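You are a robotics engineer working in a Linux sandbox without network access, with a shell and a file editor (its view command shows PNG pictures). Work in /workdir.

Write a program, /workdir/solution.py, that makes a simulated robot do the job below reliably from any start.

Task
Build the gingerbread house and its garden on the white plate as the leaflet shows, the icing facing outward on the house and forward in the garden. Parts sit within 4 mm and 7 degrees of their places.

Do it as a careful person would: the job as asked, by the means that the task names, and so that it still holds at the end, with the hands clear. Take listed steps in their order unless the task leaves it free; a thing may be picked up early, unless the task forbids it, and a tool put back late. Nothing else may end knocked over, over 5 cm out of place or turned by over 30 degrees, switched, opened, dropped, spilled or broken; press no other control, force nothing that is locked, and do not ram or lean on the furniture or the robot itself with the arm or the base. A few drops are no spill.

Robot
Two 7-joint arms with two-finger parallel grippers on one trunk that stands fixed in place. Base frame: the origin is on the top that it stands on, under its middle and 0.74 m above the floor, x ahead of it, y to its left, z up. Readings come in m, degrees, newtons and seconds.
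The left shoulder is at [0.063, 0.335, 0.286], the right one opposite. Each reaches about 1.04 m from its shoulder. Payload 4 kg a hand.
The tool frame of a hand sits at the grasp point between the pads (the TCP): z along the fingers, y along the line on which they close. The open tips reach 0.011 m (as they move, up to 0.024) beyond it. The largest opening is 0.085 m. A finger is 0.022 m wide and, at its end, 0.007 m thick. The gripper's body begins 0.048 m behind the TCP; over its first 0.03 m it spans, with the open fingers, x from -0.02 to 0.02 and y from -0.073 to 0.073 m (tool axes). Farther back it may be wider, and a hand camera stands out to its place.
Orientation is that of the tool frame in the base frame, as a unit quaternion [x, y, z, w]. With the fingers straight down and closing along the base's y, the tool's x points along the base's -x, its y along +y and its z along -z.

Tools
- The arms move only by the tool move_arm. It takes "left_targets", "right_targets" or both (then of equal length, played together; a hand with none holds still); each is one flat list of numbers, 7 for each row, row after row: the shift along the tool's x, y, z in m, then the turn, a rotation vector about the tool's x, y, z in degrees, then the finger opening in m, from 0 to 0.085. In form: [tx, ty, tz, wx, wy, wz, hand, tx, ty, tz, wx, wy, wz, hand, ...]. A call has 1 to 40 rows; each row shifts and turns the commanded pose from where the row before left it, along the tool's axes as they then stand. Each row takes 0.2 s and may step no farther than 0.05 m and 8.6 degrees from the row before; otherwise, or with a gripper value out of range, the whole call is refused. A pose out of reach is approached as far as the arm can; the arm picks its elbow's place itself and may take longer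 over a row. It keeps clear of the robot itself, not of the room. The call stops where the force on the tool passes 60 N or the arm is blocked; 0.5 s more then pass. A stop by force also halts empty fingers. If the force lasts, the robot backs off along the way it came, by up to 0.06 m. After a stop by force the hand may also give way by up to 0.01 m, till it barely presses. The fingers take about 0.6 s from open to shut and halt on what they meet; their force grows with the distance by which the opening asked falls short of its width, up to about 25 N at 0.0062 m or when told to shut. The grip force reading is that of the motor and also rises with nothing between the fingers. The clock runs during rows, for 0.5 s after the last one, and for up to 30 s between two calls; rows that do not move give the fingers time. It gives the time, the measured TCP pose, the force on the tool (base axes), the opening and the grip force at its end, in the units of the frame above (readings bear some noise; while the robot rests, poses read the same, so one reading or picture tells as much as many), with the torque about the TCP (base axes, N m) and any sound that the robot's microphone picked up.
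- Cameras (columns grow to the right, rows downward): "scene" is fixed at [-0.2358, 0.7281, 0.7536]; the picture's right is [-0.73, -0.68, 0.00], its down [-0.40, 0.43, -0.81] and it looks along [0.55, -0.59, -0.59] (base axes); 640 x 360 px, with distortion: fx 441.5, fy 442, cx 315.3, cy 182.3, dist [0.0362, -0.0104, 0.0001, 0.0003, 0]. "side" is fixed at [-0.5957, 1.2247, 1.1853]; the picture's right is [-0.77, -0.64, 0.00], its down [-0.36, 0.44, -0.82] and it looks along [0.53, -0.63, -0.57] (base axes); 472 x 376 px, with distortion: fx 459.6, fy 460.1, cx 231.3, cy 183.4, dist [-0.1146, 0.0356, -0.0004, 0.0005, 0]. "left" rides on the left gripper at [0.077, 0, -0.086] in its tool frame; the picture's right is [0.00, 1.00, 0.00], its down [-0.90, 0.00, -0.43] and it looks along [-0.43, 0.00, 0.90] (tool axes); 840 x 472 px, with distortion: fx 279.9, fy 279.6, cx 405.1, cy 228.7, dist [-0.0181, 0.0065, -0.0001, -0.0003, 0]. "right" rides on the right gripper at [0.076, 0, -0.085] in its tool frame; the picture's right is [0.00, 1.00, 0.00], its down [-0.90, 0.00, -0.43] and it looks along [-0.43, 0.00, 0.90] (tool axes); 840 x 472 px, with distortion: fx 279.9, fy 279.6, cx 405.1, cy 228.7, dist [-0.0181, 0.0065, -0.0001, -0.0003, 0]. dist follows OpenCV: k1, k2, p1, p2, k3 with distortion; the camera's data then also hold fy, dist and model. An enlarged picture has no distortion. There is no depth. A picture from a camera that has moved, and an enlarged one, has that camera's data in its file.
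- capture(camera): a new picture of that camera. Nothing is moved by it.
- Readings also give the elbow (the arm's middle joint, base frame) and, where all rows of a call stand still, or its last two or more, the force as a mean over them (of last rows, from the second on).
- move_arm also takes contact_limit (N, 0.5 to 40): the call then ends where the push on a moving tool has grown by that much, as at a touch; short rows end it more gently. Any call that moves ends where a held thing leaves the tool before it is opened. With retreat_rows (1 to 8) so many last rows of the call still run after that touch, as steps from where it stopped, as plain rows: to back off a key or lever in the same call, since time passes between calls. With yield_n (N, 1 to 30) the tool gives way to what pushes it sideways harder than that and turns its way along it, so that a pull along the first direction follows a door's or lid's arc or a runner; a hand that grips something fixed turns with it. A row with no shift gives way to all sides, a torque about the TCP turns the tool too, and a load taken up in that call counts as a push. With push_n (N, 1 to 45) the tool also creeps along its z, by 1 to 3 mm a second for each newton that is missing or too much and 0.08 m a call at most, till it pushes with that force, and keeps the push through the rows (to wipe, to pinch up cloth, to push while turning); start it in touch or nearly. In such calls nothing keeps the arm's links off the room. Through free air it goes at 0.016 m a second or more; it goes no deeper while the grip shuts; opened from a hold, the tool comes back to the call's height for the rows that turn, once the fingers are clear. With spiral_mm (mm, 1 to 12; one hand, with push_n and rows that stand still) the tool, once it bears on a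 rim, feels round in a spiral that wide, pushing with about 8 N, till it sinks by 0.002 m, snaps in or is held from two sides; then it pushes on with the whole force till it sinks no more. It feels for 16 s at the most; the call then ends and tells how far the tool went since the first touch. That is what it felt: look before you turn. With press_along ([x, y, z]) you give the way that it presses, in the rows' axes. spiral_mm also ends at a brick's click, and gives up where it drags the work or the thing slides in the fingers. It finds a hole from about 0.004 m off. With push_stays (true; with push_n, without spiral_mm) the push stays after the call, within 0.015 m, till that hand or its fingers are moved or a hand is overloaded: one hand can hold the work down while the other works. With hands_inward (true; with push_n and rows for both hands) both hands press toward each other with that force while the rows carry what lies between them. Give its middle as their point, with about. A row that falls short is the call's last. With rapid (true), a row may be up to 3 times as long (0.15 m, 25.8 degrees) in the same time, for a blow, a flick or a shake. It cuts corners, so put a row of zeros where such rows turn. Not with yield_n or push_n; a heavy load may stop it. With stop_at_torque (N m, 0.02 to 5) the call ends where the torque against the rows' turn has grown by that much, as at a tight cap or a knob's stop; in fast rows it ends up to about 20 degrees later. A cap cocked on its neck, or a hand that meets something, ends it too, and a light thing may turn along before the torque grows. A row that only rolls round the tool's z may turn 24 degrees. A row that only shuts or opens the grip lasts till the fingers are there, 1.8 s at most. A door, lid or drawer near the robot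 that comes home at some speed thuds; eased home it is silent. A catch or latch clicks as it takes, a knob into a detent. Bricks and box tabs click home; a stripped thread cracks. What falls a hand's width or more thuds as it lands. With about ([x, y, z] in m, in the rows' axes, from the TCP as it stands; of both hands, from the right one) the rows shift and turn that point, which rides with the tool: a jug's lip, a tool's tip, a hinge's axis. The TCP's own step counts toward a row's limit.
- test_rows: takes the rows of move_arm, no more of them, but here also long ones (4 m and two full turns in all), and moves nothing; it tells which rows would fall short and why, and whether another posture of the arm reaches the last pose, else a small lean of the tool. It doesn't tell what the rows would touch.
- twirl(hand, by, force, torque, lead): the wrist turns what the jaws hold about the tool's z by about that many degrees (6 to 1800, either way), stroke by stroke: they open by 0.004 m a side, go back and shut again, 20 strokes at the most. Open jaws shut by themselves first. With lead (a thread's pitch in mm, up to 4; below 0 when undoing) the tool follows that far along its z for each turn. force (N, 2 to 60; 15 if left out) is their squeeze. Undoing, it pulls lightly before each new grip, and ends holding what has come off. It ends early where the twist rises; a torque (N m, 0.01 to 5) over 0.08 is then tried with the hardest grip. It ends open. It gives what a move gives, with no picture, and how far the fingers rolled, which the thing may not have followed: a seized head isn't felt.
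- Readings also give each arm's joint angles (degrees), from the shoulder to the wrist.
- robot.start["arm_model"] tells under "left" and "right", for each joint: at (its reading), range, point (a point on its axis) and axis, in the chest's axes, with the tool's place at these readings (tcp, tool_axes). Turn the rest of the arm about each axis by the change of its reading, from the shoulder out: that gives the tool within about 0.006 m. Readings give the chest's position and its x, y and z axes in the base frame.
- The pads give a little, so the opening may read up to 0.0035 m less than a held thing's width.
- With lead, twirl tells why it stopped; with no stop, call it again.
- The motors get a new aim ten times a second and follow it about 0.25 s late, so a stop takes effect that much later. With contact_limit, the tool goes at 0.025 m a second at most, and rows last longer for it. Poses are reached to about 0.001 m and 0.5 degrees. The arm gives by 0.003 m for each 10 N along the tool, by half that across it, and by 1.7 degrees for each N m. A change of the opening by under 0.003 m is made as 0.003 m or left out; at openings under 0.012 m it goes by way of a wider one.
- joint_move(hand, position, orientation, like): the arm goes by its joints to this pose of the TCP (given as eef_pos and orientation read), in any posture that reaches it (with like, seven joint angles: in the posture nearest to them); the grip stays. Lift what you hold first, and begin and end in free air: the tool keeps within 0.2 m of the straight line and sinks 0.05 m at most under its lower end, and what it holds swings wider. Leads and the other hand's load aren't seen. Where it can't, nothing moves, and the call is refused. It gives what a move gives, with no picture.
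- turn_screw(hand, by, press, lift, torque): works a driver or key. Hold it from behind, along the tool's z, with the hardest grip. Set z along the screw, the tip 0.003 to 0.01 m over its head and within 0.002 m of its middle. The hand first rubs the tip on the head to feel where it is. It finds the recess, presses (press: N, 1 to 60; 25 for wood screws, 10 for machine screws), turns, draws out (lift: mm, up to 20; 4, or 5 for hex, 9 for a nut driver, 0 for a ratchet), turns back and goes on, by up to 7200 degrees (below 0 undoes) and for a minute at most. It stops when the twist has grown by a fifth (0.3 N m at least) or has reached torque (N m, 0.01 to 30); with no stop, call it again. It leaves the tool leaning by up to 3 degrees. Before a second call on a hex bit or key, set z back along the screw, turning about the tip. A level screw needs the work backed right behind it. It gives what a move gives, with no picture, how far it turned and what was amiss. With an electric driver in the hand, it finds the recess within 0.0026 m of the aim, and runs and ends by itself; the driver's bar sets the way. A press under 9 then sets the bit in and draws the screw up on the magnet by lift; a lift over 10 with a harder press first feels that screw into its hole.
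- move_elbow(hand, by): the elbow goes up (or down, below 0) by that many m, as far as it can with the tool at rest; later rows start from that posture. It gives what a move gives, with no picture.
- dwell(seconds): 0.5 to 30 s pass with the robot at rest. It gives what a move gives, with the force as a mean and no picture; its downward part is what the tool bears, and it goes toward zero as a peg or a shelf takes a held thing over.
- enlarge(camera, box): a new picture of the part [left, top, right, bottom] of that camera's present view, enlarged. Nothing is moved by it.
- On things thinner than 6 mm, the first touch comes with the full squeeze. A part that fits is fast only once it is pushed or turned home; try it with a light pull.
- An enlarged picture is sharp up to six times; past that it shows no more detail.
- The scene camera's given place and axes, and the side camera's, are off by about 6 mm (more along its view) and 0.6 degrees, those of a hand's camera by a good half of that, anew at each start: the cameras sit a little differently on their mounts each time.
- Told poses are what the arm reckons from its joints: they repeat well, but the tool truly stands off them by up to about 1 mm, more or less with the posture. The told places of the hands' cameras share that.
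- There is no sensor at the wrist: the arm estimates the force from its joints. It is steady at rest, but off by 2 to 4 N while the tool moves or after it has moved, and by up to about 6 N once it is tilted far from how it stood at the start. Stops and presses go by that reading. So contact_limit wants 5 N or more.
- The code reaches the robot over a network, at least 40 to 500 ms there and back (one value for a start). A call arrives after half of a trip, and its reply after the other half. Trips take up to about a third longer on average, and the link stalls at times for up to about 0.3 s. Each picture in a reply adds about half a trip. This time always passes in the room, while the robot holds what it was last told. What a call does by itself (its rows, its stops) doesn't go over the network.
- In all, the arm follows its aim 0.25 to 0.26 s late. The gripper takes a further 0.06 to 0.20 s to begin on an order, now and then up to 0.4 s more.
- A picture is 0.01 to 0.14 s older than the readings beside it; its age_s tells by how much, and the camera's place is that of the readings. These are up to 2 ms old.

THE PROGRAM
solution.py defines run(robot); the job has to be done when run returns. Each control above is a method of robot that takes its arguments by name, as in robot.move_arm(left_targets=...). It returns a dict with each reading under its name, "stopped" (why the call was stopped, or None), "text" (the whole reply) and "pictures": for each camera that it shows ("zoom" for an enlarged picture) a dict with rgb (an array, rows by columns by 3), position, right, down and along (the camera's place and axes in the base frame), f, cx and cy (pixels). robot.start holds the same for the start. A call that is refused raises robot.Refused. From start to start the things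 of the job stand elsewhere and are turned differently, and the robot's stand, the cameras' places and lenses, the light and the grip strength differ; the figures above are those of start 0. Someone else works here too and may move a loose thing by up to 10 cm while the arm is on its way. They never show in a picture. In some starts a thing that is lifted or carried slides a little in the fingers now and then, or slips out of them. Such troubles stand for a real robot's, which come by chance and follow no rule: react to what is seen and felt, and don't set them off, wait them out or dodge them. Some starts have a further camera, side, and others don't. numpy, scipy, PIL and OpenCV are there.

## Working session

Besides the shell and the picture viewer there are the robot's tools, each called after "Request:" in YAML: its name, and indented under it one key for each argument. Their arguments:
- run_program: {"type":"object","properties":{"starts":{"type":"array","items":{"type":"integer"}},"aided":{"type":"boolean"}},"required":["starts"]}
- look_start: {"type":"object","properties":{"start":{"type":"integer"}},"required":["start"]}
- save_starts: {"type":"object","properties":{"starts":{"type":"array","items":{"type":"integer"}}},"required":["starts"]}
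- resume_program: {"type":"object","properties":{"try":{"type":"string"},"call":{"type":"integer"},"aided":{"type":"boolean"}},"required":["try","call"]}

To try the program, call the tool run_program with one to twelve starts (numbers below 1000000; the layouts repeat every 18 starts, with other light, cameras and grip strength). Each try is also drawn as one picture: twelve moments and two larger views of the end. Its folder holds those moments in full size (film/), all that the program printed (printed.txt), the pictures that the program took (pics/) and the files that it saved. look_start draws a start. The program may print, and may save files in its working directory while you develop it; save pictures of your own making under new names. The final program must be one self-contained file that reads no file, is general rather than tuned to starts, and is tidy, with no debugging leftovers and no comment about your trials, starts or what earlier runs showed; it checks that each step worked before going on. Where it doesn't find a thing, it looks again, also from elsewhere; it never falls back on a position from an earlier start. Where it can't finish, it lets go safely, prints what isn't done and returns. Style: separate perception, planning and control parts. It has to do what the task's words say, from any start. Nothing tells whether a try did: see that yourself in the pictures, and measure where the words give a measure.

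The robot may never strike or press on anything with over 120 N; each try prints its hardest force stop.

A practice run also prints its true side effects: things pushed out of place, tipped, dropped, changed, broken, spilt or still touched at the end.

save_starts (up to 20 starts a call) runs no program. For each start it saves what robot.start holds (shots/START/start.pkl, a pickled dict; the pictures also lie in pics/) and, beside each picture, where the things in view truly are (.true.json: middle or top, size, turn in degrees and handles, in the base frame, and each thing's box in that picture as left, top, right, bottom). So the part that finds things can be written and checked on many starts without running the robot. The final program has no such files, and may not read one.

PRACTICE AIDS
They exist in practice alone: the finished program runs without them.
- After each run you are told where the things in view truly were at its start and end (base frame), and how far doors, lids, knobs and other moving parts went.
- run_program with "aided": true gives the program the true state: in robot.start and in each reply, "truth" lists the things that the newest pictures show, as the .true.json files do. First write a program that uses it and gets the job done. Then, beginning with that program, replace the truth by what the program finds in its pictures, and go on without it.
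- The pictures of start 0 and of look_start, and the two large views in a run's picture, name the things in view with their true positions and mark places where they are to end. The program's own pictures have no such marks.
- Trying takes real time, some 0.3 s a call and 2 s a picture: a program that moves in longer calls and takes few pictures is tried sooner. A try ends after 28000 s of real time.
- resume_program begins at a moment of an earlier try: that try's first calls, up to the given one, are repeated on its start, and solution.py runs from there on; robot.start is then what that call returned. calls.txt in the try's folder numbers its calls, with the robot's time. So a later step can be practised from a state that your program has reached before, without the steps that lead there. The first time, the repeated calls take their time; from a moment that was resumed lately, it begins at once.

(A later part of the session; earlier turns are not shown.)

```bash
cd /workdir && cat src/s5_control.py src/s6_job.py
```

```text
# ==================================================================================================
# Control
# ==================================================================================================

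TOUCH = 6.0
HOLDING = 2.5


class Trouble(Exception):
    """A step did not work out."""


class Arm:
    """One arm with its gripper and camera. Its aim is the pose that it was last told to take."""

    def __init__(self, robot, side):
        self.robot, self.side = robot, side
        self.kinematics = Kinematics(robot.start, side)
        self.note(robot.start)
        self.aim, self.opening = self.pose, WIDE_OPEN
        self.drift = np.zeros(6)
        self.held = None
        self.lens = View(robot.start["pictures"][side])
        self.mount, self.correction = inverse(self.pose) @ self.lens.told, np.eye(4)

    def note(self, reply):
        position, orientation, joints, force, self.gap, self.squeeze = (
            reply[f"{self.side}_{name}"]
            for name in ("eef_pos", "orientation", "joint angles", "ft_force", "finger_gap", "gripper_force"))
        self.pose = make_pose(Rotation.from_quat(orientation).as_matrix(), position)
        self.joints, self.force, self.stopped = np.radians(joints), np.array(force), reply["stopped"]
        if self.stopped:
            self.aim = self.pose
        noted(self, reply)  #DBG

    # ---- Where it is ----

    @property
    def camera(self):
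        return self.mount @ self.correction

    @property
    def carried(self):
        """The held part as it stands in the base frame."""
        return Part(self.held.shape, self.pose @ self.held.pose)

    def in_tool(self, opening):
        return join_balls([hand_balls(opening), self.held.balls if self.held else NO_BALLS])

    def balls(self, postures=None):
        """The whole arm with what it holds, as it stands or in all of some postures."""
        postures = self.joints[None] if postures is None else postures
        return join_balls([*self.kinematics.body(postures, self.in_tool(self.opening)), self.kinematics.column])

    def fingers(self):
        balls = hand_balls(self.gap)
        return move_balls(self.pose, balls[balls[:, 2] > -80 * MM])

    def palm(self):
        balls = hand_balls(self.gap)
        return move_balls(self.pose, balls[balls[:, 2] <= -80 * MM])

    # ---- Looking ----

    def look(self, target, radius, blockers):
        """An enlarged view of all that lies within a radius of the target."""
        local = transform(inverse(self.pose @ self.camera), target)
        size = np.array(self.lens.rgb.shape[1::-1])
        scale = self.lens.f / max(local[2], 0.05)
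        half = size * np.clip(scale * radius / size[1], 1 / 12, 0.499)
        middle = np.clip(scale * local[:2] + self.lens.middle, half, size - half)
        box = np.round(np.r_[middle - half, middle + half]).astype(int).tolist()
        picture = self.robot.enlarge(camera=self.side, box=box)["pictures"]["zoom"]
        return View(picture, self.correction, join_balls([self.fingers(), blockers]))

    # ---- Moving ----

    def follow(self, route):
        """Moves through the postures of a route, by the joints."""
        for first, last in zip(route, route[1:]):
            count = int(np.ceil(np.degrees(np.abs(last - first)[:6].max()) / 50 + 1e-3))
            for joints in np.linspace(first, last, count + 1)[1:]:
                self.aim = self.kinematics.forward(joints[None])[0][0]
                self.note(self.robot.joint_move(
                    hand=self.side, position=self.aim[:3, 3].tolist(), like=np.degrees(joints).tolist(),
                    orientation=Rotation.from_matrix(self.aim[:3, :3]).as_quat().tolist()))
                self.check_load()
                if self.stopped:
                    raise Trouble(f"the {self.side} arm was stopped on its way")

    def play(self, rows, **options):
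        self.note(self.robot.move_arm(**{f"{self.side}_targets": np.ravel(rows).tolist()}, **options))
        self.check_load()

    def move(self, goal, pace=25 * MM, **options):
        """Moves the aim in a straight line; false if something stopped the arm."""
        step = step_of(inverse(self.aim) @ goal)
        count = int(max(np.linalg.norm(step[:3]) / pace, np.degrees(np.linalg.norm(step[3:])) / 5)) + 1
        turns = Rotation.from_rotvec(np.arange(count)[:, None] * step[3:] / count)
        rows = [[*along, *np.degrees(step[3:]) / count, self.opening] for along in turns.inv().apply(step[:3] / count)]
        self.aim = goal
        self.play(rows, **options)
        return not self.stopped

    def steer(self, goal, free_way, **options):
        """Moves to a goal, allowing for how the arm has lately stood off its aim across a direction."""
        done = self.move(goal @ nudge(-self.drift), **options)
        error = step_of(inverse(goal) @ self.pose)
        way = free_way @ goal[:3, :3]
        error[:3] -= way * dot(error[:3], way)
        if done:
            self.drift = np.clip(self.drift + 0.6 * error, -leeway(1, 1, 1, 0.5, 0.5, 0.5), leeway(1, 1, 1, 0.5, 0.5, 0.5))
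        return done

    # ---- Gripping ----

    def set_opening(self, *openings):
        self.opening = openings[-1]
        self.play([[0, 0, 0, 0, 0, 0, opening] for opening in openings for _ in range(2)])

    def grip(self, grip):
        """Shuts the fingers by stages, never asking for much less than they have read; true if they hold."""
        width, squeeze, narrowest = grip.width, grip.squeeze, grip.width + grip.most + 1.5 * MM
        for _ in range(16):
            target = width - squeeze
            asked = max(target, narrowest - grip.most)
            self.set_opening(asked + 5 * MM, asked)
            log('   grip %.1f -> %.1f %.1f N' % (asked / MM, self.gap / MM, self.squeeze))  #DBG
            narrowest = min(narrowest, self.gap)
            if self.squeeze >= HOLDING and asked == target:
                return True
            if self.squeeze < HOLDING:
                width = min(width, self.gap)
                squeeze = min(squeeze + 0.1 * MM * (asked == target), grip.most)
            if width < grip.least:
                break
        return False

    def check_load(self):
        if self.held and "left the tool" in str(self.stopped):
            raise Trouble(f"the {self.held.shape.name} slipped out of the fingers")

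    def release(self, grip):
        self.held = None
        self.set_opening(grip.width + OPEN_BY)


# ==================================================================================================
# The job
# ==================================================================================================

ALL_PLACES = [place for step in LEAFLET for place in step]
PLATE_SPOTS = [(0.28, -0.02, 0.0), (0.3, 0.2, 0.0), (0.3, -0.25, 0.0), (0.45, 0.0, 0.0)]
TRAY_SPOTS = [(0.3, 0.31, 0.03), (0.3, -0.34, 0.03)]


class Crew:
    """The two arms and what they know: moves them about without collisions, and looks for things."""

    def __init__(self, robot):
        self.arms = [Arm(robot, side) for side in ("right", "left")]
        self.world = World(self.arms)

    def nearest_arm(self, point):
        return min(self.arms, key=lambda arm: np.linalg.norm(arm.kinematics.shoulder - point))

    def try_to_go(self, arm, posture):
        if np.degrees(np.abs(posture - arm.joints).max()) < 1.5:
            return True
        route = plan_route(arm.kinematics, arm.joints, posture, arm.in_tool(arm.opening), self.world.obstacles(arm))
        if route:
            arm.follow(route)
        return route is not None

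    def go(self, arm, tool):
        self.park(self.world.other(arm))
        postures, margins = arm.kinematics.solve(tool[None])
        if margins[0] < 0 or not self.try_to_go(arm, postures[0]):
            raise Trouble(f"the {arm.side} arm has no free way")

    def park(self, arm):
        if not self.try_to_go(arm, np.r_[REST[:6], arm.joints[6]]):
            raise Trouble(f"the {arm.side} arm has no free way to its rest")

    def take_stand(self, arm, target, eyes, rolls, squints=(0,), other_postures=None):
        """Brings an arm's camera to the best of the eyes that it can reach."""
        obstacles = self.world.obstacles(arm, other_postures=other_postures)
        postures = itertools.islice(plan_views(arm, target, eyes, rolls, squints, obstacles), 12)
        return any(self.try_to_go(arm, posture) for posture in postures)

    def views_of(self, arm, target, stands, distance, radius):
        """Views of a target from about each stand: an azimuth, an elevation and the camera's possible rolls."""
        other, views = self.world.other(arm), []
        self.park(other)
        if arm.opening < WIDE_OPEN and not arm.held:
            arm.set_opening(WIDE_OPEN)
        for azimuth, elevation, rolls in stands:
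            if self.take_stand(arm, target, eyes_near(target, azimuth, elevation, distance), rolls):
                views.append(arm.look(target, radius, join_balls([other.balls(), MAST])))
                keep('view', views[-1])  #DBG
        return views

    # ---- The plate ----

    def search_plate(self):
        for spot, arm in itertools.product(np.array(PLATE_SPOTS), self.arms[::-1]):
            for view in self.views_of(arm, spot, [(180, 80, (0, 90, 180, 270))], 0.45, 0.24):
                found = find_plate(view, spot)
                log('plate', found.pose[:3, 3], yaw_of(found.pose), found.quality)  #DBG
                if found.quality > 0.6:
                    return found.pose
        raise Trouble("the plate was not found")

    def calibrate_on_plate(self):
        """Finds the plate, and with its help how each hand's camera really sits."""
        for _ in range(3):
            plate = self.search_plate()
            for arm in self.arms[::-1]:
                side = np.sign(arm.kinematics.shoulder[1])
                stands = [(azimuth * side, 62, [roll * side]) for azimuth, roll in ((130, 0), (90, 90), (20, 180), (60, 270))]
                views = self.views_of(arm, plate[:3, 3], stands, 0.33, 0.14)
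                if len(views) < 3:
                    break
                correction, found = calibrate(views, plate)
                log('cal', arm.side, len(views), found.pose[:3, 3] / MM, yaw_of(found.pose), found.quality, step_of(correction) * [1e3, 1e3, 1e3, 57.3, 57.3, 57.3])  #DBG
                if found.quality < 0.7:
                    break
                arm.correction, self.world.plates[arm], plate = correction, found.pose, found.pose
            else:
                return
        raise Trouble("the plate could not be measured")

    # ---- The parts ----

    def survey(self, spot):
        """Looks for loose parts around a spot, and forgets what was known there."""
        world, arm = self.world, self.nearest_arm(spot)
        side = np.sign(arm.kinematics.shoulder[1])
        stands = [(-azimuth * side, 58, (0, 90, 180, 270)) for azimuth in (140, 90, 0)]
        views = self.views_of(arm, spot, stands, 0.42, 0.21)
        if len(views) < 2:
            return
        world.loose = [part for part in world.loose if np.abs(part.centre - spot)[:2].max() > 0.2]
        wanted = [place.shape for place in ALL_PLACES if place not in world.built]
        found = find_parts(views, spot, wanted, world.parts(arm))
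        world.loose += found
        for part in found:
            self.make_out(part, views)
        world.far_edge = max([0.35] + [part.balls[:, 0].max() for part in world.loose if part.centre[0] < 0.5] + [world.far_edge])
        report_parts(found)  #DBG

    def make_out(self, part, views):
        """Finds out which way a biscuit faces, looking at both its faces if the views don't tell."""
        arm = self.nearest_arm(part.centre)
        others = self.world.parts(arm, part)
        known = identify(part, views, others)
        if known is None:
            facing = np.degrees(np.arctan2(part.pose[1, 1], part.pose[0, 1]))
            stands = [(facing + about, 48, (0, 90, 180, 270)) for about in (0, 180)]
            log('closer look at', part.shape.name)  #DBG
            known = identify(part, self.views_of(arm, part.centre, stands, 0.33, 0.08), others)
        part.sure = known is not None
        if known:
            part.shape, part.pose = known.shape, known.pose

    def parts_for(self, place):
        """The loose parts that belong in a place; if there is none, the table is searched."""
        spots = TRAY_SPOTS + PLATE_SPOTS + [(0.2, 0.45, 0.03), (0.2, -0.48, 0.03)]
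        for spot in np.array(spots):
            parts = [part for part in self.world.loose if part.shape is place.shape and part.sure]
            if parts:
                return parts
            self.survey(spot)
        raise Trouble(f"no {place.shape.name} was found")


class Pick:
    """Takes a part from where it stands."""

    def __init__(self, crew, transfer):
        self.crew, self.world = crew, crew.world
        self.arm, self.part, self.grasp = transfer.arm, transfer.part, transfer.grasp

    def tool(self, back=0.0):
        return self.part.pose @ self.grasp.tool @ shift(z=-back)

    def look(self, earlier, reach):
        arm, part = self.arm, self.part
        views = earlier + [arm.look(part.centre, 0.08, NO_BALLS)]
        found = refit(part, views, self.world.parts(arm, part), reach)
        keep('pick', views[-1], [(part.shape, found.pose)], found.traces[-1])  #DBG
        log('  pick look q %.2f' % found.quality, step6(inverse(part.pose) @ found.pose))  #DBG
        if found.quality < 0.35:
            raise Trouble(f"the {part.shape.name} is not where it was")
        part.pose = found.pose
        return views

    def perform(self):
        arm, grip = self.arm, self.grasp.grip
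        arm.set_opening(grip.width + OPEN_BY)
        self.crew.go(arm, aloft(self.tool(BACK_OFF), arm.in_tool(arm.opening)))
        views = self.look([], 6 * MM)
        if not arm.move(self.tool(BACK_OFF), 15 * MM):
            raise Trouble("the hand met something on its way down")
        self.look(views, 3 * MM)
        way = self.tool()[:3, 2]
        arm.drift[:] = 0
        if not (arm.steer(self.tool(BACK_OFF - 12 * MM), way) and arm.steer(self.tool(), way, contact_limit=TOUCH)):
            raise Trouble(f"the fingers met something beside the {self.part.shape.name}")
        log('  at grasp', step6(inverse(self.tool()) @ arm.pose))  #DBG
        if not arm.grip(grip):
            raise Trouble(f"the fingers did not get hold of the {self.part.shape.name}")
        held = inverse(arm.pose) @ self.part.pose
        arm.held = Part(self.part.shape, shifted(held, [0, -transform(held, transform(self.grasp.tool, self.grasp.spot))[1], 0]))
        self.world.loose.remove(self.part)
        if self.part.shape is ROOF:
            self.world.vacant.append(self.part.centre)
        arm.move(shifted(arm.aim, 16 * MM * UP), 4 * MM)
        arm.move(aloft(arm.aim, arm.in_tool(arm.opening)), 15 * MM)
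        log('  lifted gap %.1f force %.1f' % (arm.gap / MM, arm.squeeze))  #DBG


class Placing:
    """Brings a held part into its place on the plate, watched from the side by the other arm."""
    HIGH, LOW = 16 * MM, 3 * MM

    def __init__(self, crew, transfer):
        self.crew, self.world = crew, crew.world
        self.arm, self.watcher = transfer.arm, crew.world.other(transfer.arm)
        self.place, self.goal, self.grasp = transfer.place, transfer.goal, transfer.grasp
        self.plate = self.world.plates[self.arm]
        self.watched = False

    @property
    def way_out(self):
        return self.plate[:3, :3] @ self.place.way_out

    def part_at(self, height, aside=0.0):
        return self.plate @ shifted(self.goal, height * self.place.way_out + aside * np.array(self.place.aside))

    def tool_at(self, height, aside=0.0):
        return self.part_at(height, aside) @ inverse(self.arm.held.pose)

    def views(self, part, on_plate):
        """Both cameras' views of a part; near the plate, each is set right by where it shows the plate."""
        balls, views = part.balls, []
        target, radius = part.centre, max(np.ptp(balls[:, :3], axis=0).max() / 2 + 12 * MM, 55 * MM)
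        for arm in [self.arm] + [self.watcher] * self.watched:
            other = self.world.other(arm)
            view = arm.look(target, radius, join_balls([other.fingers(), other.palm()]))
            if on_plate:
                plate = self.world.plates[arm]
                blockers = join_balls([other.balls for other in self.world.standing(plate)] + [balls]) + [0, 0, 0, MM]
                found = fit(PLATE, plate, [view], leeway(1.5, 1.5, 1, 0.15, 0.15, 0.4), 3 * MM, shift(*target[:2], PLATE_TOP), blockers)
                log('   plate', arm.side, 'q %.2f n %d' % (found.quality, found.traces[0].expected), step6(inverse(plate) @ found.pose))  #DBG
                view.plate_trace = found.traces[0]  #DBG
                if found.quality < 0.4:
                    raise Trouble("the plate is not where it was")
                if arm is self.arm:
                    self.plate = found.pose
                view.pose = self.plate @ inverse(found.pose) @ view.pose
            views.append(view)
        return views

    def find(self, part, views, reach, blockers=NO_BALLS):
        blockers = join_balls([other.balls for other in self.world.standing(self.plate)] + [blockers])
        frame = make_pose(self.arm.pose[:3, :3], transform(self.arm.pose, self.grasp.spot))
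        found = fit(part.shape, part.pose, views, leeway(4, 2, 4, 1, 5, 1), reach, frame, blockers)
        for view, edges in zip(views, found.traces):  #DBG
            keep('put', view, [(part.shape, found.pose)], edges)  #DBG
        log('   part q %.2f' % found.quality, [(e.matches(), e.expected) for e in found.traces], step6(inverse(part.pose) @ found.pose), 'from seat', step6(inverse(self.part_at(0)) @ found.pose))  #DBG
        return found

    def measure(self, reach, on_plate=True):
        """Finds anew how the part sits in the fingers."""
        part = self.arm.carried
        found = self.find(part, self.views(part, on_plate), reach)
        if found.quality < 0.35:
            raise Trouble(f"the {part.shape.name} is not seen in the fingers")
        self.arm.held.pose = inverse(self.arm.pose) @ found.pose

    def post_watcher(self):
        arm, depth = self.arm, self.place.depth
        low, high = self.tool_at(depth + self.LOW), self.tool_at(depth + self.HIGH, 1)
        sweep = np.array([arm.pose, shifted(high, (arm.pose - high)[:3, 3] / 2), high, self.tool_at(0), self.tool_at(0) @ shift(z=-BACK_OFF)])
        part = Part(self.place.shape, self.part_at(depth + self.LOW))
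        blockers = join_balls([other.balls[::3] for other in self.world.standing(self.plate)] + [MAST, move_balls(low, hand_balls(arm.opening))])
        foot, eyes = eyes_beside(part, transform(low, arm.camera[:3, 3]), blockers)
        if self.watcher.opening < WIDE_OPEN:
            self.watcher.set_opening(WIDE_OPEN)
        self.watched = self.crew.take_stand(self.watcher, foot + 50 * MM * UP, eyes, (0, 90, 180, 270), (-25, 0, 25), arm.kinematics.solve(sweep)[0])
        log('  watcher', self.watched, transform(self.watcher.pose, self.watcher.camera[:3, 3]) - foot)  #DBG

    def descend(self, heights):
        """Lowers the part by steps; false where it meets resistance."""
        arm, force = self.arm, self.arm.force
        for height in heights:
            tool = self.tool_at(height)
            arm.steer(tool, self.way_out, pace=2 * MM)
            lag, push = dot((arm.pose - tool)[:3, 3], self.way_out), dot(arm.force - force, self.way_out)
            log('    h %.1f lag %.1f push %.1f' % (height / MM, lag / MM, push), step6(inverse(self.part_at(height)) @ arm.carried.pose), 'F', arm.force, 'g %.1f/%.1f' % (arm.gap / MM, arm.squeeze))  #DBG
            if arm.stopped or lag > 1.1 * MM and push > 1.8:
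                return False
        return True

    def insert(self):
        depth, drop = self.place.depth, self.place.drop
        self.arm.steer(self.tool_at(depth + self.LOW), self.way_out)
        self.measure(2 * MM)
        heights = [height for height in depth + np.array([2, 1.2, 0.5, -1.8, -4, -7]) * MM if height > drop + MM]
        if not self.descend(heights + [drop]):
            return False
        part = self.arm.carried
        found = self.find(part, self.views(part, True), 3 * MM, own_holder(part))
        return found.quality > 0.35 and np.linalg.norm((found.pose - self.part_at(drop))[:3, 3]) < 2 * MM

    def perform(self):
        arm, depth = self.arm, self.place.depth
        self.crew.go(arm, aloft(self.tool_at(depth + self.HIGH, 1), arm.in_tool(arm.opening)))
        self.post_watcher()
        self.measure(8 * MM, on_plate=False)
        arm.drift[:] = 0
        arm.move(shifted(self.tool_at(depth + self.HIGH, 1), 70 * MM * UP), 15 * MM)
        if not arm.move(self.tool_at(depth + self.HIGH, 1), contact_limit=TOUCH):
            raise Trouble(f"the {self.place.shape.name} met something on its way down")
        self.measure(4 * MM)
        arm.steer(self.tool_at(depth + self.LOW + 2 * MM, 1), self.way_out, pace=5 * MM)
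        if not any(self.insert() for _ in range(8)):
            raise Trouble(f"the {self.place.shape.name} does not go into its place")
        part = arm.carried
        arm.release(self.grasp.grip)
        arm.move(arm.aim @ shift(z=-BACK_OFF), 6 * MM)
        found = self.find(part, self.views(part, True), 3 * MM, own_holder(part))
        self.world.built[self.place] = inverse(self.plate) @ found.pose
        self.crew.park(self.watcher)
        arm.move(aloft(arm.aim, arm.in_tool(arm.opening)))


def lay_down(crew, transfer):
    arm = transfer.arm
    tool = shifted(transfer.goal, transfer.place.drop * UP) @ inverse(arm.held.pose)
    crew.go(arm, aloft(tool, arm.in_tool(arm.opening)))
    arm.move(shifted(tool, 30 * MM * UP), 15 * MM)
    arm.move(tool, contact_limit=TOUCH)
    part = arm.carried
    arm.release(transfer.grasp.grip)
    crew.world.loose.append(part)
    arm.move(arm.aim @ shift(z=-BACK_OFF), 6 * MM)
    arm.move(aloft(arm.aim, arm.in_tool(arm.opening)))


def build_next(crew, places):
    world, place = crew.world, places[0]
    parts = crew.parts_for(place)
    transfer = plan_next(world, parts, [other for other in places if other.shape is place.shape])
    if place.shape in LOLLIPOPS and cost_of(transfer) > 11:
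        staging, cost = plan_staging(world, parts[0], place)
        log('staging', cost_of(transfer), cost_of(staging), cost)  #DBG
        if cost + 3 < cost_of(transfer):
            Pick(crew, staging).perform()
            return lay_down(crew, staging)
    if transfer is None:
        raise Trouble(f"no way was found to bring the {place.shape.name} to its place")
    log('== %s by %s cost %.1f' % (place.shape.name, transfer.arm.side, transfer.cost))  #DBG
    Pick(crew, transfer).perform()
    Placing(crew, transfer).perform()


def run(robot):
    begin(robot)  #DBG
    crew = Crew(robot)
    try:
        for arm in crew.arms:
            crew.park(arm)
        crew.calibrate_on_plate()
        for spot in np.array(TRAY_SPOTS[::-1]):
            crew.survey(spot)
        for step in LEAFLET:
            while places := [place for place in step if place not in crew.world.built]:
                build_next(crew, places)
                save_state(crew)  #DBG
    except (Trouble, robot.Refused) as trouble:
        print(trouble)
        log('TROUBLE', trouble)  #DBG
```

```bash
cd /workdir && for f in build dbg dry ls tr res lib mont t1 t2; do echo "=== $f"; cat dev/$f.py; done; ls runs; ls runs/014_start2 | head -30
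```

```text
=== build
import glob, sys, re
src=''.join(open(f).read() for f in sorted(glob.glob('/workdir/src/s[0-9]*.py')))
if 'final' in sys.argv:
    src=''.join(l for l in src.splitlines(True) if not l.rstrip().endswith('#DBG')).rstrip()+'\n'
else:
    src+=open('/workdir/dev/dbg.py').read()
    for a in sys.argv[1:]: src+=open(a).read()
compile(src,'solution.py','exec')
open('/workdir/solution.py','w').write(src); print(len(src.splitlines()),'lines')
=== dbg

# ---- development only ----
import pickle, time, traceback, os
np.set_printoptions(suppress=True, precision=2, linewidth=200)
_D = dict(n=0, t=0.0, calls=0, truth=None, f=None)
def log(*a):
    if _D['f']: print('[%4.0f c%d]' % (_D['t'], _D['calls']), *a, file=_D['f'], flush=True)
def yaw_of(T): return round(float(np.degrees(np.arctan2(T[1, 0], T[0, 0]))), 2)
def step6(T): return step_of(T) * [1e3, 1e3, 1e3, 57.3, 57.3, 57.3]
def noted(arm, reply):
    _D['t'] = reply['time']
    if reply.get('stopped'): log('STOPPED', arm.side, reply['stopped'], arm.force)
    for line in reply['text'].split('\n'):
        if any(w in line for w in ('sound', 'thud', 'crack', 'click', 'snap', 'short', 'reach')) and _D['calls']: log('TEXT', line[:300])
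def begin(robot):
    _D['f'] = open('log.txt', 'w')
    for name in ('move_arm', 'joint_move', 'enlarge', 'capture', 'dwell'):
        def wrap(fn, name=name):
            def call(**kw):
                _D['calls'] += 1
                try: r = fn(**kw)
                except Exception as e:
                    log('REFUSED', name, str(e)[:300], {k: np.round(v, 3) for k, v in kw.items() if k in ('position', 'like')}); raise
                if r.get('truth') and name in ('enlarge', 'capture'): _D['truth'] = r['truth']
                return r
            return call
        setattr(robot, name, wrap(getattr(robot, name)))
def keep(name, view, items=(), edges=None):
    _D['n'] += 1
    base = 'k%03d_%s' % (_D['n'], name)
    rgb = view.rgb.astype(np.uint8)
    pickle.dump(dict(png=cv2.imencode('.png', rgb)[1], pose=view.pose, told=view.told, f=view.f, middle=view.middle, blockers=view.blockers,
                     items=[(s.name, p) for s, p in items], truth=_D['truth']), open(base + '.pkl', 'wb'))
    im = rgb[..., ::-1].copy()
    dots = lambda P, c: [cv2.circle(im, tuple(int(v) for v in np.clip(u, -1e6, 1e6)), 14, c, -1, cv2.LINE_AA, 4) for u in np.round(view.project(P) * 16)]
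    for shape, pose in items:
        for c, p, n in shape.contours(transform(inverse(pose), view.eye)):
            if len(p): dots(transform(pose, p), (255, 0, 255))
    for e, c in ((edges, (255, 255, 0)), (getattr(view, 'plate_trace', None), (0, 200, 0))):
        if e is not None and len(e.points): dots(e.points + e.offsets[:, None] * e.normals, c)
    cv2.imwrite(base + '.jpg', im, [cv2.IMWRITE_JPEG_QUALITY, 88])
    log('   >', base)
def report_parts(parts):
    for p in parts: log('   found', p.shape.name, p.centre * 1e3, yaw_of(p.pose), 'q %.2f' % getattr(p, 'quality', 0), p.sure)
def save_state(crew):
    w = crew.world
    pickle.dump(dict(calls=_D['calls'], plates={a.side: p for a, p in w.plates.items()}, loose=[(p.shape.name, p.pose, p.sure) for p in w.loose],
                     built={ALL_PLACES.index(k): v for k, v in w.built.items()}, vacant=w.vacant, far=w.far_edge,
                     arms={a.side: (a.mount, a.correction, a.opening, a.kinematics.__dict__) for a in w.arms}), open('state%02d.pkl' % len(w.built), 'wb'))
    log('STATE', len(w.built))
_run = run
def run(robot):
    try: _run(robot)
    except Exception:
        log(traceback.format_exc()); print(traceback.format_exc()[-600:])
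=== dry
import lib, sys
from lib import *
G=vars(lib)
SH={p.shape.name:p.shape for p in ALL_PLACES}
class Fake:
    class Refused(Exception): pass
    def __init__(s,k):
        s.start=load(f'/workdir/shots/{k}/start.pkl'); s.kin={a:Kinematics(s.start,a) for a in ('left','right')}
        s.q={a:np.radians(s.start[a+'_joint angles']) for a in s.kin}; s.T={a:s.kin[a].tool for a in s.kin}; s.g={a:.085 for a in s.kin}; s.t=0; s.calls=0; s.pics=0
    def reply(s):
        r=dict(stopped=None,time=s.t,text=''); s.calls+=1
        for a in s.kin:
            r.update({a+'_eef_pos':s.T[a][:3,3],a+'_orientation':Rotation.from_matrix(s.T[a][:3,:3]).as_quat(),a+'_joint angles':np.degrees(s.q[a]),a+'_ft_force':[0,0,0],a+'_finger_gap':s.g[a],a+'_gripper_force':5})
        return r
    def joint_move(s,hand,position,orientation,like):
        q=np.radians(like); s.t+=np.degrees(np.abs(q-s.q[hand]).max())/20+1; s.q[hand]=q; s.T[hand]=make_pose(Rotation.from_quat(orientation).as_matrix(),position); return s.reply()
    def move_arm(s,left_targets=None,right_targets=None,**kw):
        a='left' if left_targets else 'right'; rows=np.reshape(left_targets or right_targets,(-1,7)); assert len(rows)<=40,len(rows)
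        for r in rows: s.T[a]=s.T[a]@nudge(np.r_[r[:3],np.radians(r[3:6])]); s.g[a]=r[6]
        q,m=s.kin[a].solve(s.T[a][None]); 
        if m[0]<0: print('  !margin',a,m)
        s.q[a]=q[0]; s.t+=.2*len(rows)+.8; return s.reply()
    def enlarge(s,camera,box): s.pics+=1; return dict(pictures=dict(zoom=s.start['pictures'][camera]))
class F:
    def __init__(s,p): s.pose=p; s.quality=1; s.traces=[Edges(*[np.zeros(0)]*4,0)]
verbose='-v' in sys.argv
for k in [int(a) for a in sys.argv[1:] if a!='-v'] or range(18):
    plate,ps=load('/workdir/dev/parts.pkl')[k]; r=Fake(k); out=[]
    def log(*a):
        if verbose: print('%.0f'%r.t,*a)
        elif str(a[0]).startswith('=='): out.append(a[0].split()[1][:2]+a[0].split()[-3][0].upper()+a[0].split()[-1])
        elif a[0]=='  watcher': out.append('(%.0f,%.0f)'%(np.linalg.norm(a[2])*100,90-angle_between(a[2],UP)) if a[1] else '(NONE)')
        elif a[0] in('staging','TROUBLE'): out.append(' '.join(str(np.round(x,1)) if isinstance(x,float) else str(x) for x in a))
        elif a[0]=='cal' and a[2]<4: out.append('cal%s%d'%(a[1],a[2]))
    nop=lambda *a,**k:None
    def fp(views,spot,wanted,known):
        if len(views)<3: out.append('survey%d'%len(views))
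        return [Part(SH[n],p.copy()) for n,p in ps if np.abs(p[:2,3]-spot[:2]).max()<.25]
    G.update(log=log,keep=nop,noted=nop,begin=nop,report_parts=nop,save_state=nop,step6=step_of,colour_maps=nop,
        find_plate=lambda v,s:F(plate),calibrate=lambda v,p:(np.eye(4),F(p)),find_parts=fp,identify=lambda p,v,o:p,fit=lambda s,g,*a,**k:F(g))
    t0=time.time(); run(r)
    print(k,' '.join(out),'| sim %.0f calls %d pics %d cpu %.0f'%(r.t,r.calls,r.pics,time.time()-t0),flush=True)
=== ls
import sys,re
# compact log view: ls.py log from to [all]
t0,t1=float(sys.argv[2]),float(sys.argv[3]); last=''
for l in open(sys.argv[1]):
    m=re.match(r'\[ *(\d+) c(\d+)\]',l)
    if m and not t0<=int(m.group(1))<=t1: continue
    l=re.sub(r' +',' ',l.rstrip())
    if '] >' in l: last+=' '+l.split()[-1][:4]; continue
    if 'all' not in sys.argv and ('] plate ' in l or '] grip' in l or '] h ' in l or '] at grasp' in l): continue
    print(l[:200]+last); last=''
=== tr
import sys,glob,pickle,numpy as np
# truth changes over kept pictures
for d in sys.argv[1:]:
    last={}
    for f in sorted(glob.glob(d+'/k*.pkl')):
        tr=pickle.load(open(f,'rb'))['truth'] or []
        for t in tr:
            if t['name'] in ('red lollipop','building plate','blue biscuit tray') or 'tray' in t['name']:
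                v=(t['centre'],t.get('yaw'),t.get('tilt'))
                o=last.get(t['name'])
                if o is None or np.abs(np.subtract(o[0],v[0])).max()>0.0015 or abs(o[1]-v[1])>2: print(d[-10:],f.split('/')[-1],t['name'],v); last[t['name']]=v
=== res
from lib import *
# residual map of each shape's outline from kept views
import collections
acc=collections.defaultdict(list)
for f in sorted(glob.glob('../runs/014_*/k*_p*.pkl')):
    v=kept(f)
    for s,p in v.items:
        e=trace(v,s,p,1.5*MM); L=transform(inverse(p),e.points); N=e.normals@p[:3,:3]
        acc[s.name].append(np.c_[L,N,e.offsets,e.pixel])
ims=[]
for n,a in acc.items():
    a=np.vstack(a); s=SH[n]
    fy=np.abs(a[:,4])>.95
    print(n,len(a),'face-normal offset +y %.2f -y %.2f'%tuple(np.median(a[fy&(a[:,4]*g>0),6])*1e3 for g in (1,-1)),'in-plane %.2f'%(np.median(a[np.abs(a[:,4])<.3,6])*1e3),'px %.2f'%(np.median(a[:,7])*1e3))
    if s in UPRIGHT_BISCUITS:
        b=a[np.abs(a[:,4])<.5]; P=b[:,:3]+b[:,6:7]*b[:,3:6]/np.hypot(b[:,3],b[:,5])[:,None]**2
        im=np.full((900,800,3),255,np.uint8); k=7000 if 'gable' in n else 9000; px=lambda P:np.round(np.c_[400+P[:,0]*k,870-P[:,2]*k]).astype(np.int32)
        cv2.polylines(im,[px(s.solids[0].corners)],True,(0,0,255),1)
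        for u in px(P): cv2.circle(im,tuple(map(int,u)),1,(0,0,0),-1)
        cv2.imwrite('../v/r_%s.png'%n[:4],im)
=== lib
import glob, pickle, sys, time, os
log=lambda *a:None
_d=os.path.dirname(os.path.abspath(__file__))+'/../src/'
for _f in sorted(glob.glob(_d+'s[0-9]*.py')): exec(compile(open(_f).read(),_f,'exec'))
np.set_printoptions(suppress=True,precision=2,linewidth=170)
def load(f): return pickle.load(open(f,'rb'))
DATA=sorted(glob.glob('/workdir/runs/01[12]_*'))
def truth(d,name): return [t for t in load(d+'/overw.pkl')['truth'] if t['name']==name]
def draw(view,items,scale=1,reach=0.001,blockers=None):
    im=cv2.resize(view.rgb.astype(np.uint8)[...,::-1],None,fx=scale,fy=scale,interpolation=cv2.INTER_CUBIC).copy()
    px=lambda P:np.round(((view.project(P)+.5)*scale-.5)*16).astype(int)
    for shape,pose in items:
        for c,p,n in shape.contours(transform(inverse(pose),view.eye)):
            if len(p):
                for u in px(transform(pose,p)): cv2.circle(im,tuple(int(v) for v in np.clip(u,-1e6,1e6)),12,(255,0,255),-1,cv2.LINE_AA,4)
        e=trace(view,shape,pose,reach,NO_BALLS if blockers is None else blockers)
        for u in px(e.points+e.offsets[:,None]*e.normals): cv2.circle(im,tuple(int(v) for v in u),12,(255,255,0),-1,cv2.LINE_AA,4)
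    return im
sys.path.insert(0,'/workdir/dev')
from mont import mont
def yaw_of(T): return np.degrees(np.arctan2(T[1,0],T[0,0]))
SH={p.shape.name:p.shape for p in ALL_PLACES}
def kept(f):
    d=load(f); rgb=cv2.imdecode(d['png'],1); T=d['told']
    v=View(dict(rgb=rgb,right=T[:3,0],down=T[:3,1],along=T[:3,2],position=T[:3,3],f=d['f'],cx=d['middle'][0],cy=d['middle'][1]),blockers=d['blockers']); v.pose=d['pose']
    v.items=[(SH[n],p) for n,p in d['items']]; v.truth=d['truth']; return v
=== mont
import sys, cv2, numpy as np
def mont(files,out,cols=2,w=840):
    a=[]
    for f in files:
        im=cv2.imread(f) if isinstance(f,str) else f
        im=cv2.resize(im,(w,int(round(im.shape[0]*w/im.shape[1]))),interpolation=cv2.INTER_AREA)
        if isinstance(f,str): cv2.putText(im,f.split('/')[-1][:-4],(4,16),0,0.5,(0,255,255),1)
        a.append(im)
    h=max(x.shape[0] for x in a); a=[np.pad(x,((0,h-x.shape[0]),(0,0),(0,0))) for x in a]
    while len(a)%cols: a.append(np.zeros_like(a[0]))
    cv2.imwrite(out,np.vstack([np.hstack(a[i:i+cols]) for i in range(0,len(a),cols)]))
if __name__=='__main__':
    mont(sys.argv[3:],'/workdir/v/a.png',int(sys.argv[1]),int(sys.argv[2]))
=== t1
from lib import *
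out={}
for d in DATA:
    t=truth(d,'building plate')[0]; g=shift(t['centre'][0]+.003,t['centre'][1]-.002,PLATE_TOP)@turn('z',t['yaw']+1)
    for arm in ('left','right'):
        t0=time.time()
        vs=[View(load(f'{d}/cal_{arm}{i}.pkl')['pic']) for i in range(3)]
        c,f=calibrate(vs,g); out[d,arm]=(c,f.pose)
        es=[trace(v,PLATE,f.pose,.001) for v in vs]
        per=[step_of(inverse(f.pose)@fit(PLATE,f.pose,[v],leeway(5,5,.01,.001,.001,2),.001).pose) for v in vs]
        print(d[-7:],arm[0],(f.pose[:3,3]-t['centre'])*1e3,'%.2f'%((yaw_of(f.pose)-t['yaw']+180)%360-180),'mount',c[:3,3]*1e3,np.degrees(step_of(c)[3:]),'q%.2f'%f.quality,'swell',np.array([np.median(e.offsets) for e in es])*1e3,'per %.2f %.2f'%(np.abs(np.array(per)[:,:2]).max()*1e3,np.degrees(np.abs(np.array(per)[:,5]).max())),'%.1fs'%(time.time()-t0))
pickle.dump(out,open('/workdir/dev/cal.pkl','wb'))
=== t2
from lib import *
cal=load('cal.pkl')
NM={'window gable':'window gable','door gable':'door gable','side wall':'side wall biscuit','tree':'biscuit tree','gingerbread man':'gingerbread man','fence':'biscuit fence','roof':'roof biscuit','candy stick':'candy stick','red lollipop':'red lollipop','yellow lollipop':'yellow lollipop'}
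ALL=[p.shape for s in LEAFLET for p in s]
for d in [DATA[int(a)] for a in sys.argv[1:]] or DATA:
    t0=time.time(); c=cal[d,'left'][0]
    f=find_plate(View(load(d+'/over.pkl')['pic']),(0.28,0)); e=step_of(inverse(cal[d,'left'][1])@f.pose)
    line='%s plate q%.2f e%.0f %.1f %.1fs|'%(d[-7:],f.quality,np.linalg.norm(e[:3])*1e3,np.degrees(e[5]),time.time()-t0)
    ims=[]
    for arm,ar in (('left',(.31,.3)),('right',(.31,-.35))):
        vs=[View(load(f'{d}/sur_{arm}{i}.pkl')['pic'],cal[d,arm][0]) for i in range(3)]
        parts=find_parts(vs,ar,ALL)
        for p in parts:
            q=p.quality; o=[x for x in parts if x is not p]
            if p.shape in UPRIGHT_BISCUITS:
                p2=identify(p,vs,o)
                if p2 is None: line+=' NOID'+str([face_colours(p,vs,o,s) for s in (-1,1)])
                else: p=p2
            c=p.centre if p.shape not in LOLLIPOPS else transform(p.pose,[0,0,.0365])
            t=min(truth(d,NM[p.shape.name]),key=lambda t:np.linalg.norm(c-t['centre']))
            e=np.linalg.norm((c-t['centre'])[:2])*1e3; dy=(yaw_of(p.pose)-t['yaw']+180)%360-180
            line+=' %s%d/%.0f'%(p.shape.name[:2],q*100,e)+('(yaw%.0f)'%dy if abs(dy)>2 and p.shape in UPRIGHT_BISCUITS else '')
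        line+=' n%d|'%len(parts)
        ims+=[draw(v,[(p.shape,p.pose) for p in parts]) for v in vs]
    print(line,'%.0fs'%(time.time()-t0),flush=True)
    mont(ims,'/workdir/v/a.png',2,840)
002_start11
003_start2
004_start2
005_start2
006_start2
007_start2
008_start2
008_start9
009_start2
009_start21
009_start4
009_start9
010_start2
011_start18
011_start19
011_start20
011_start22
011_start23
011_start24
011_start25
011_start26
011_start3
012_start27
012_start28
012_start29
012_start30
012_start31
012_start32
012_start33
012_start34
012_start35
013_start2
013_start4
014_start2
014_start4
calls.txt
film
film.png
k001_view.jpg
k001_view.pkl
k002_view.jpg
k002_view.pkl
k003_view.jpg
k003_view.pkl
k004_view.jpg
k004_view.pkl
k005_view.jpg
k005_view.pkl
k006_view.jpg
k006_view.pkl
k007_view.jpg
k007_view.pkl
k008_view.jpg
k008_view.pkl
k009_view.jpg
k009_view.pkl
k010_view.jpg
k010_view.pkl
k011_view.jpg
k011_view.pkl
k012_view.jpg
k012_view.pkl
k013_view.jpg
k013_view.pkl
k014_view.jpg
```

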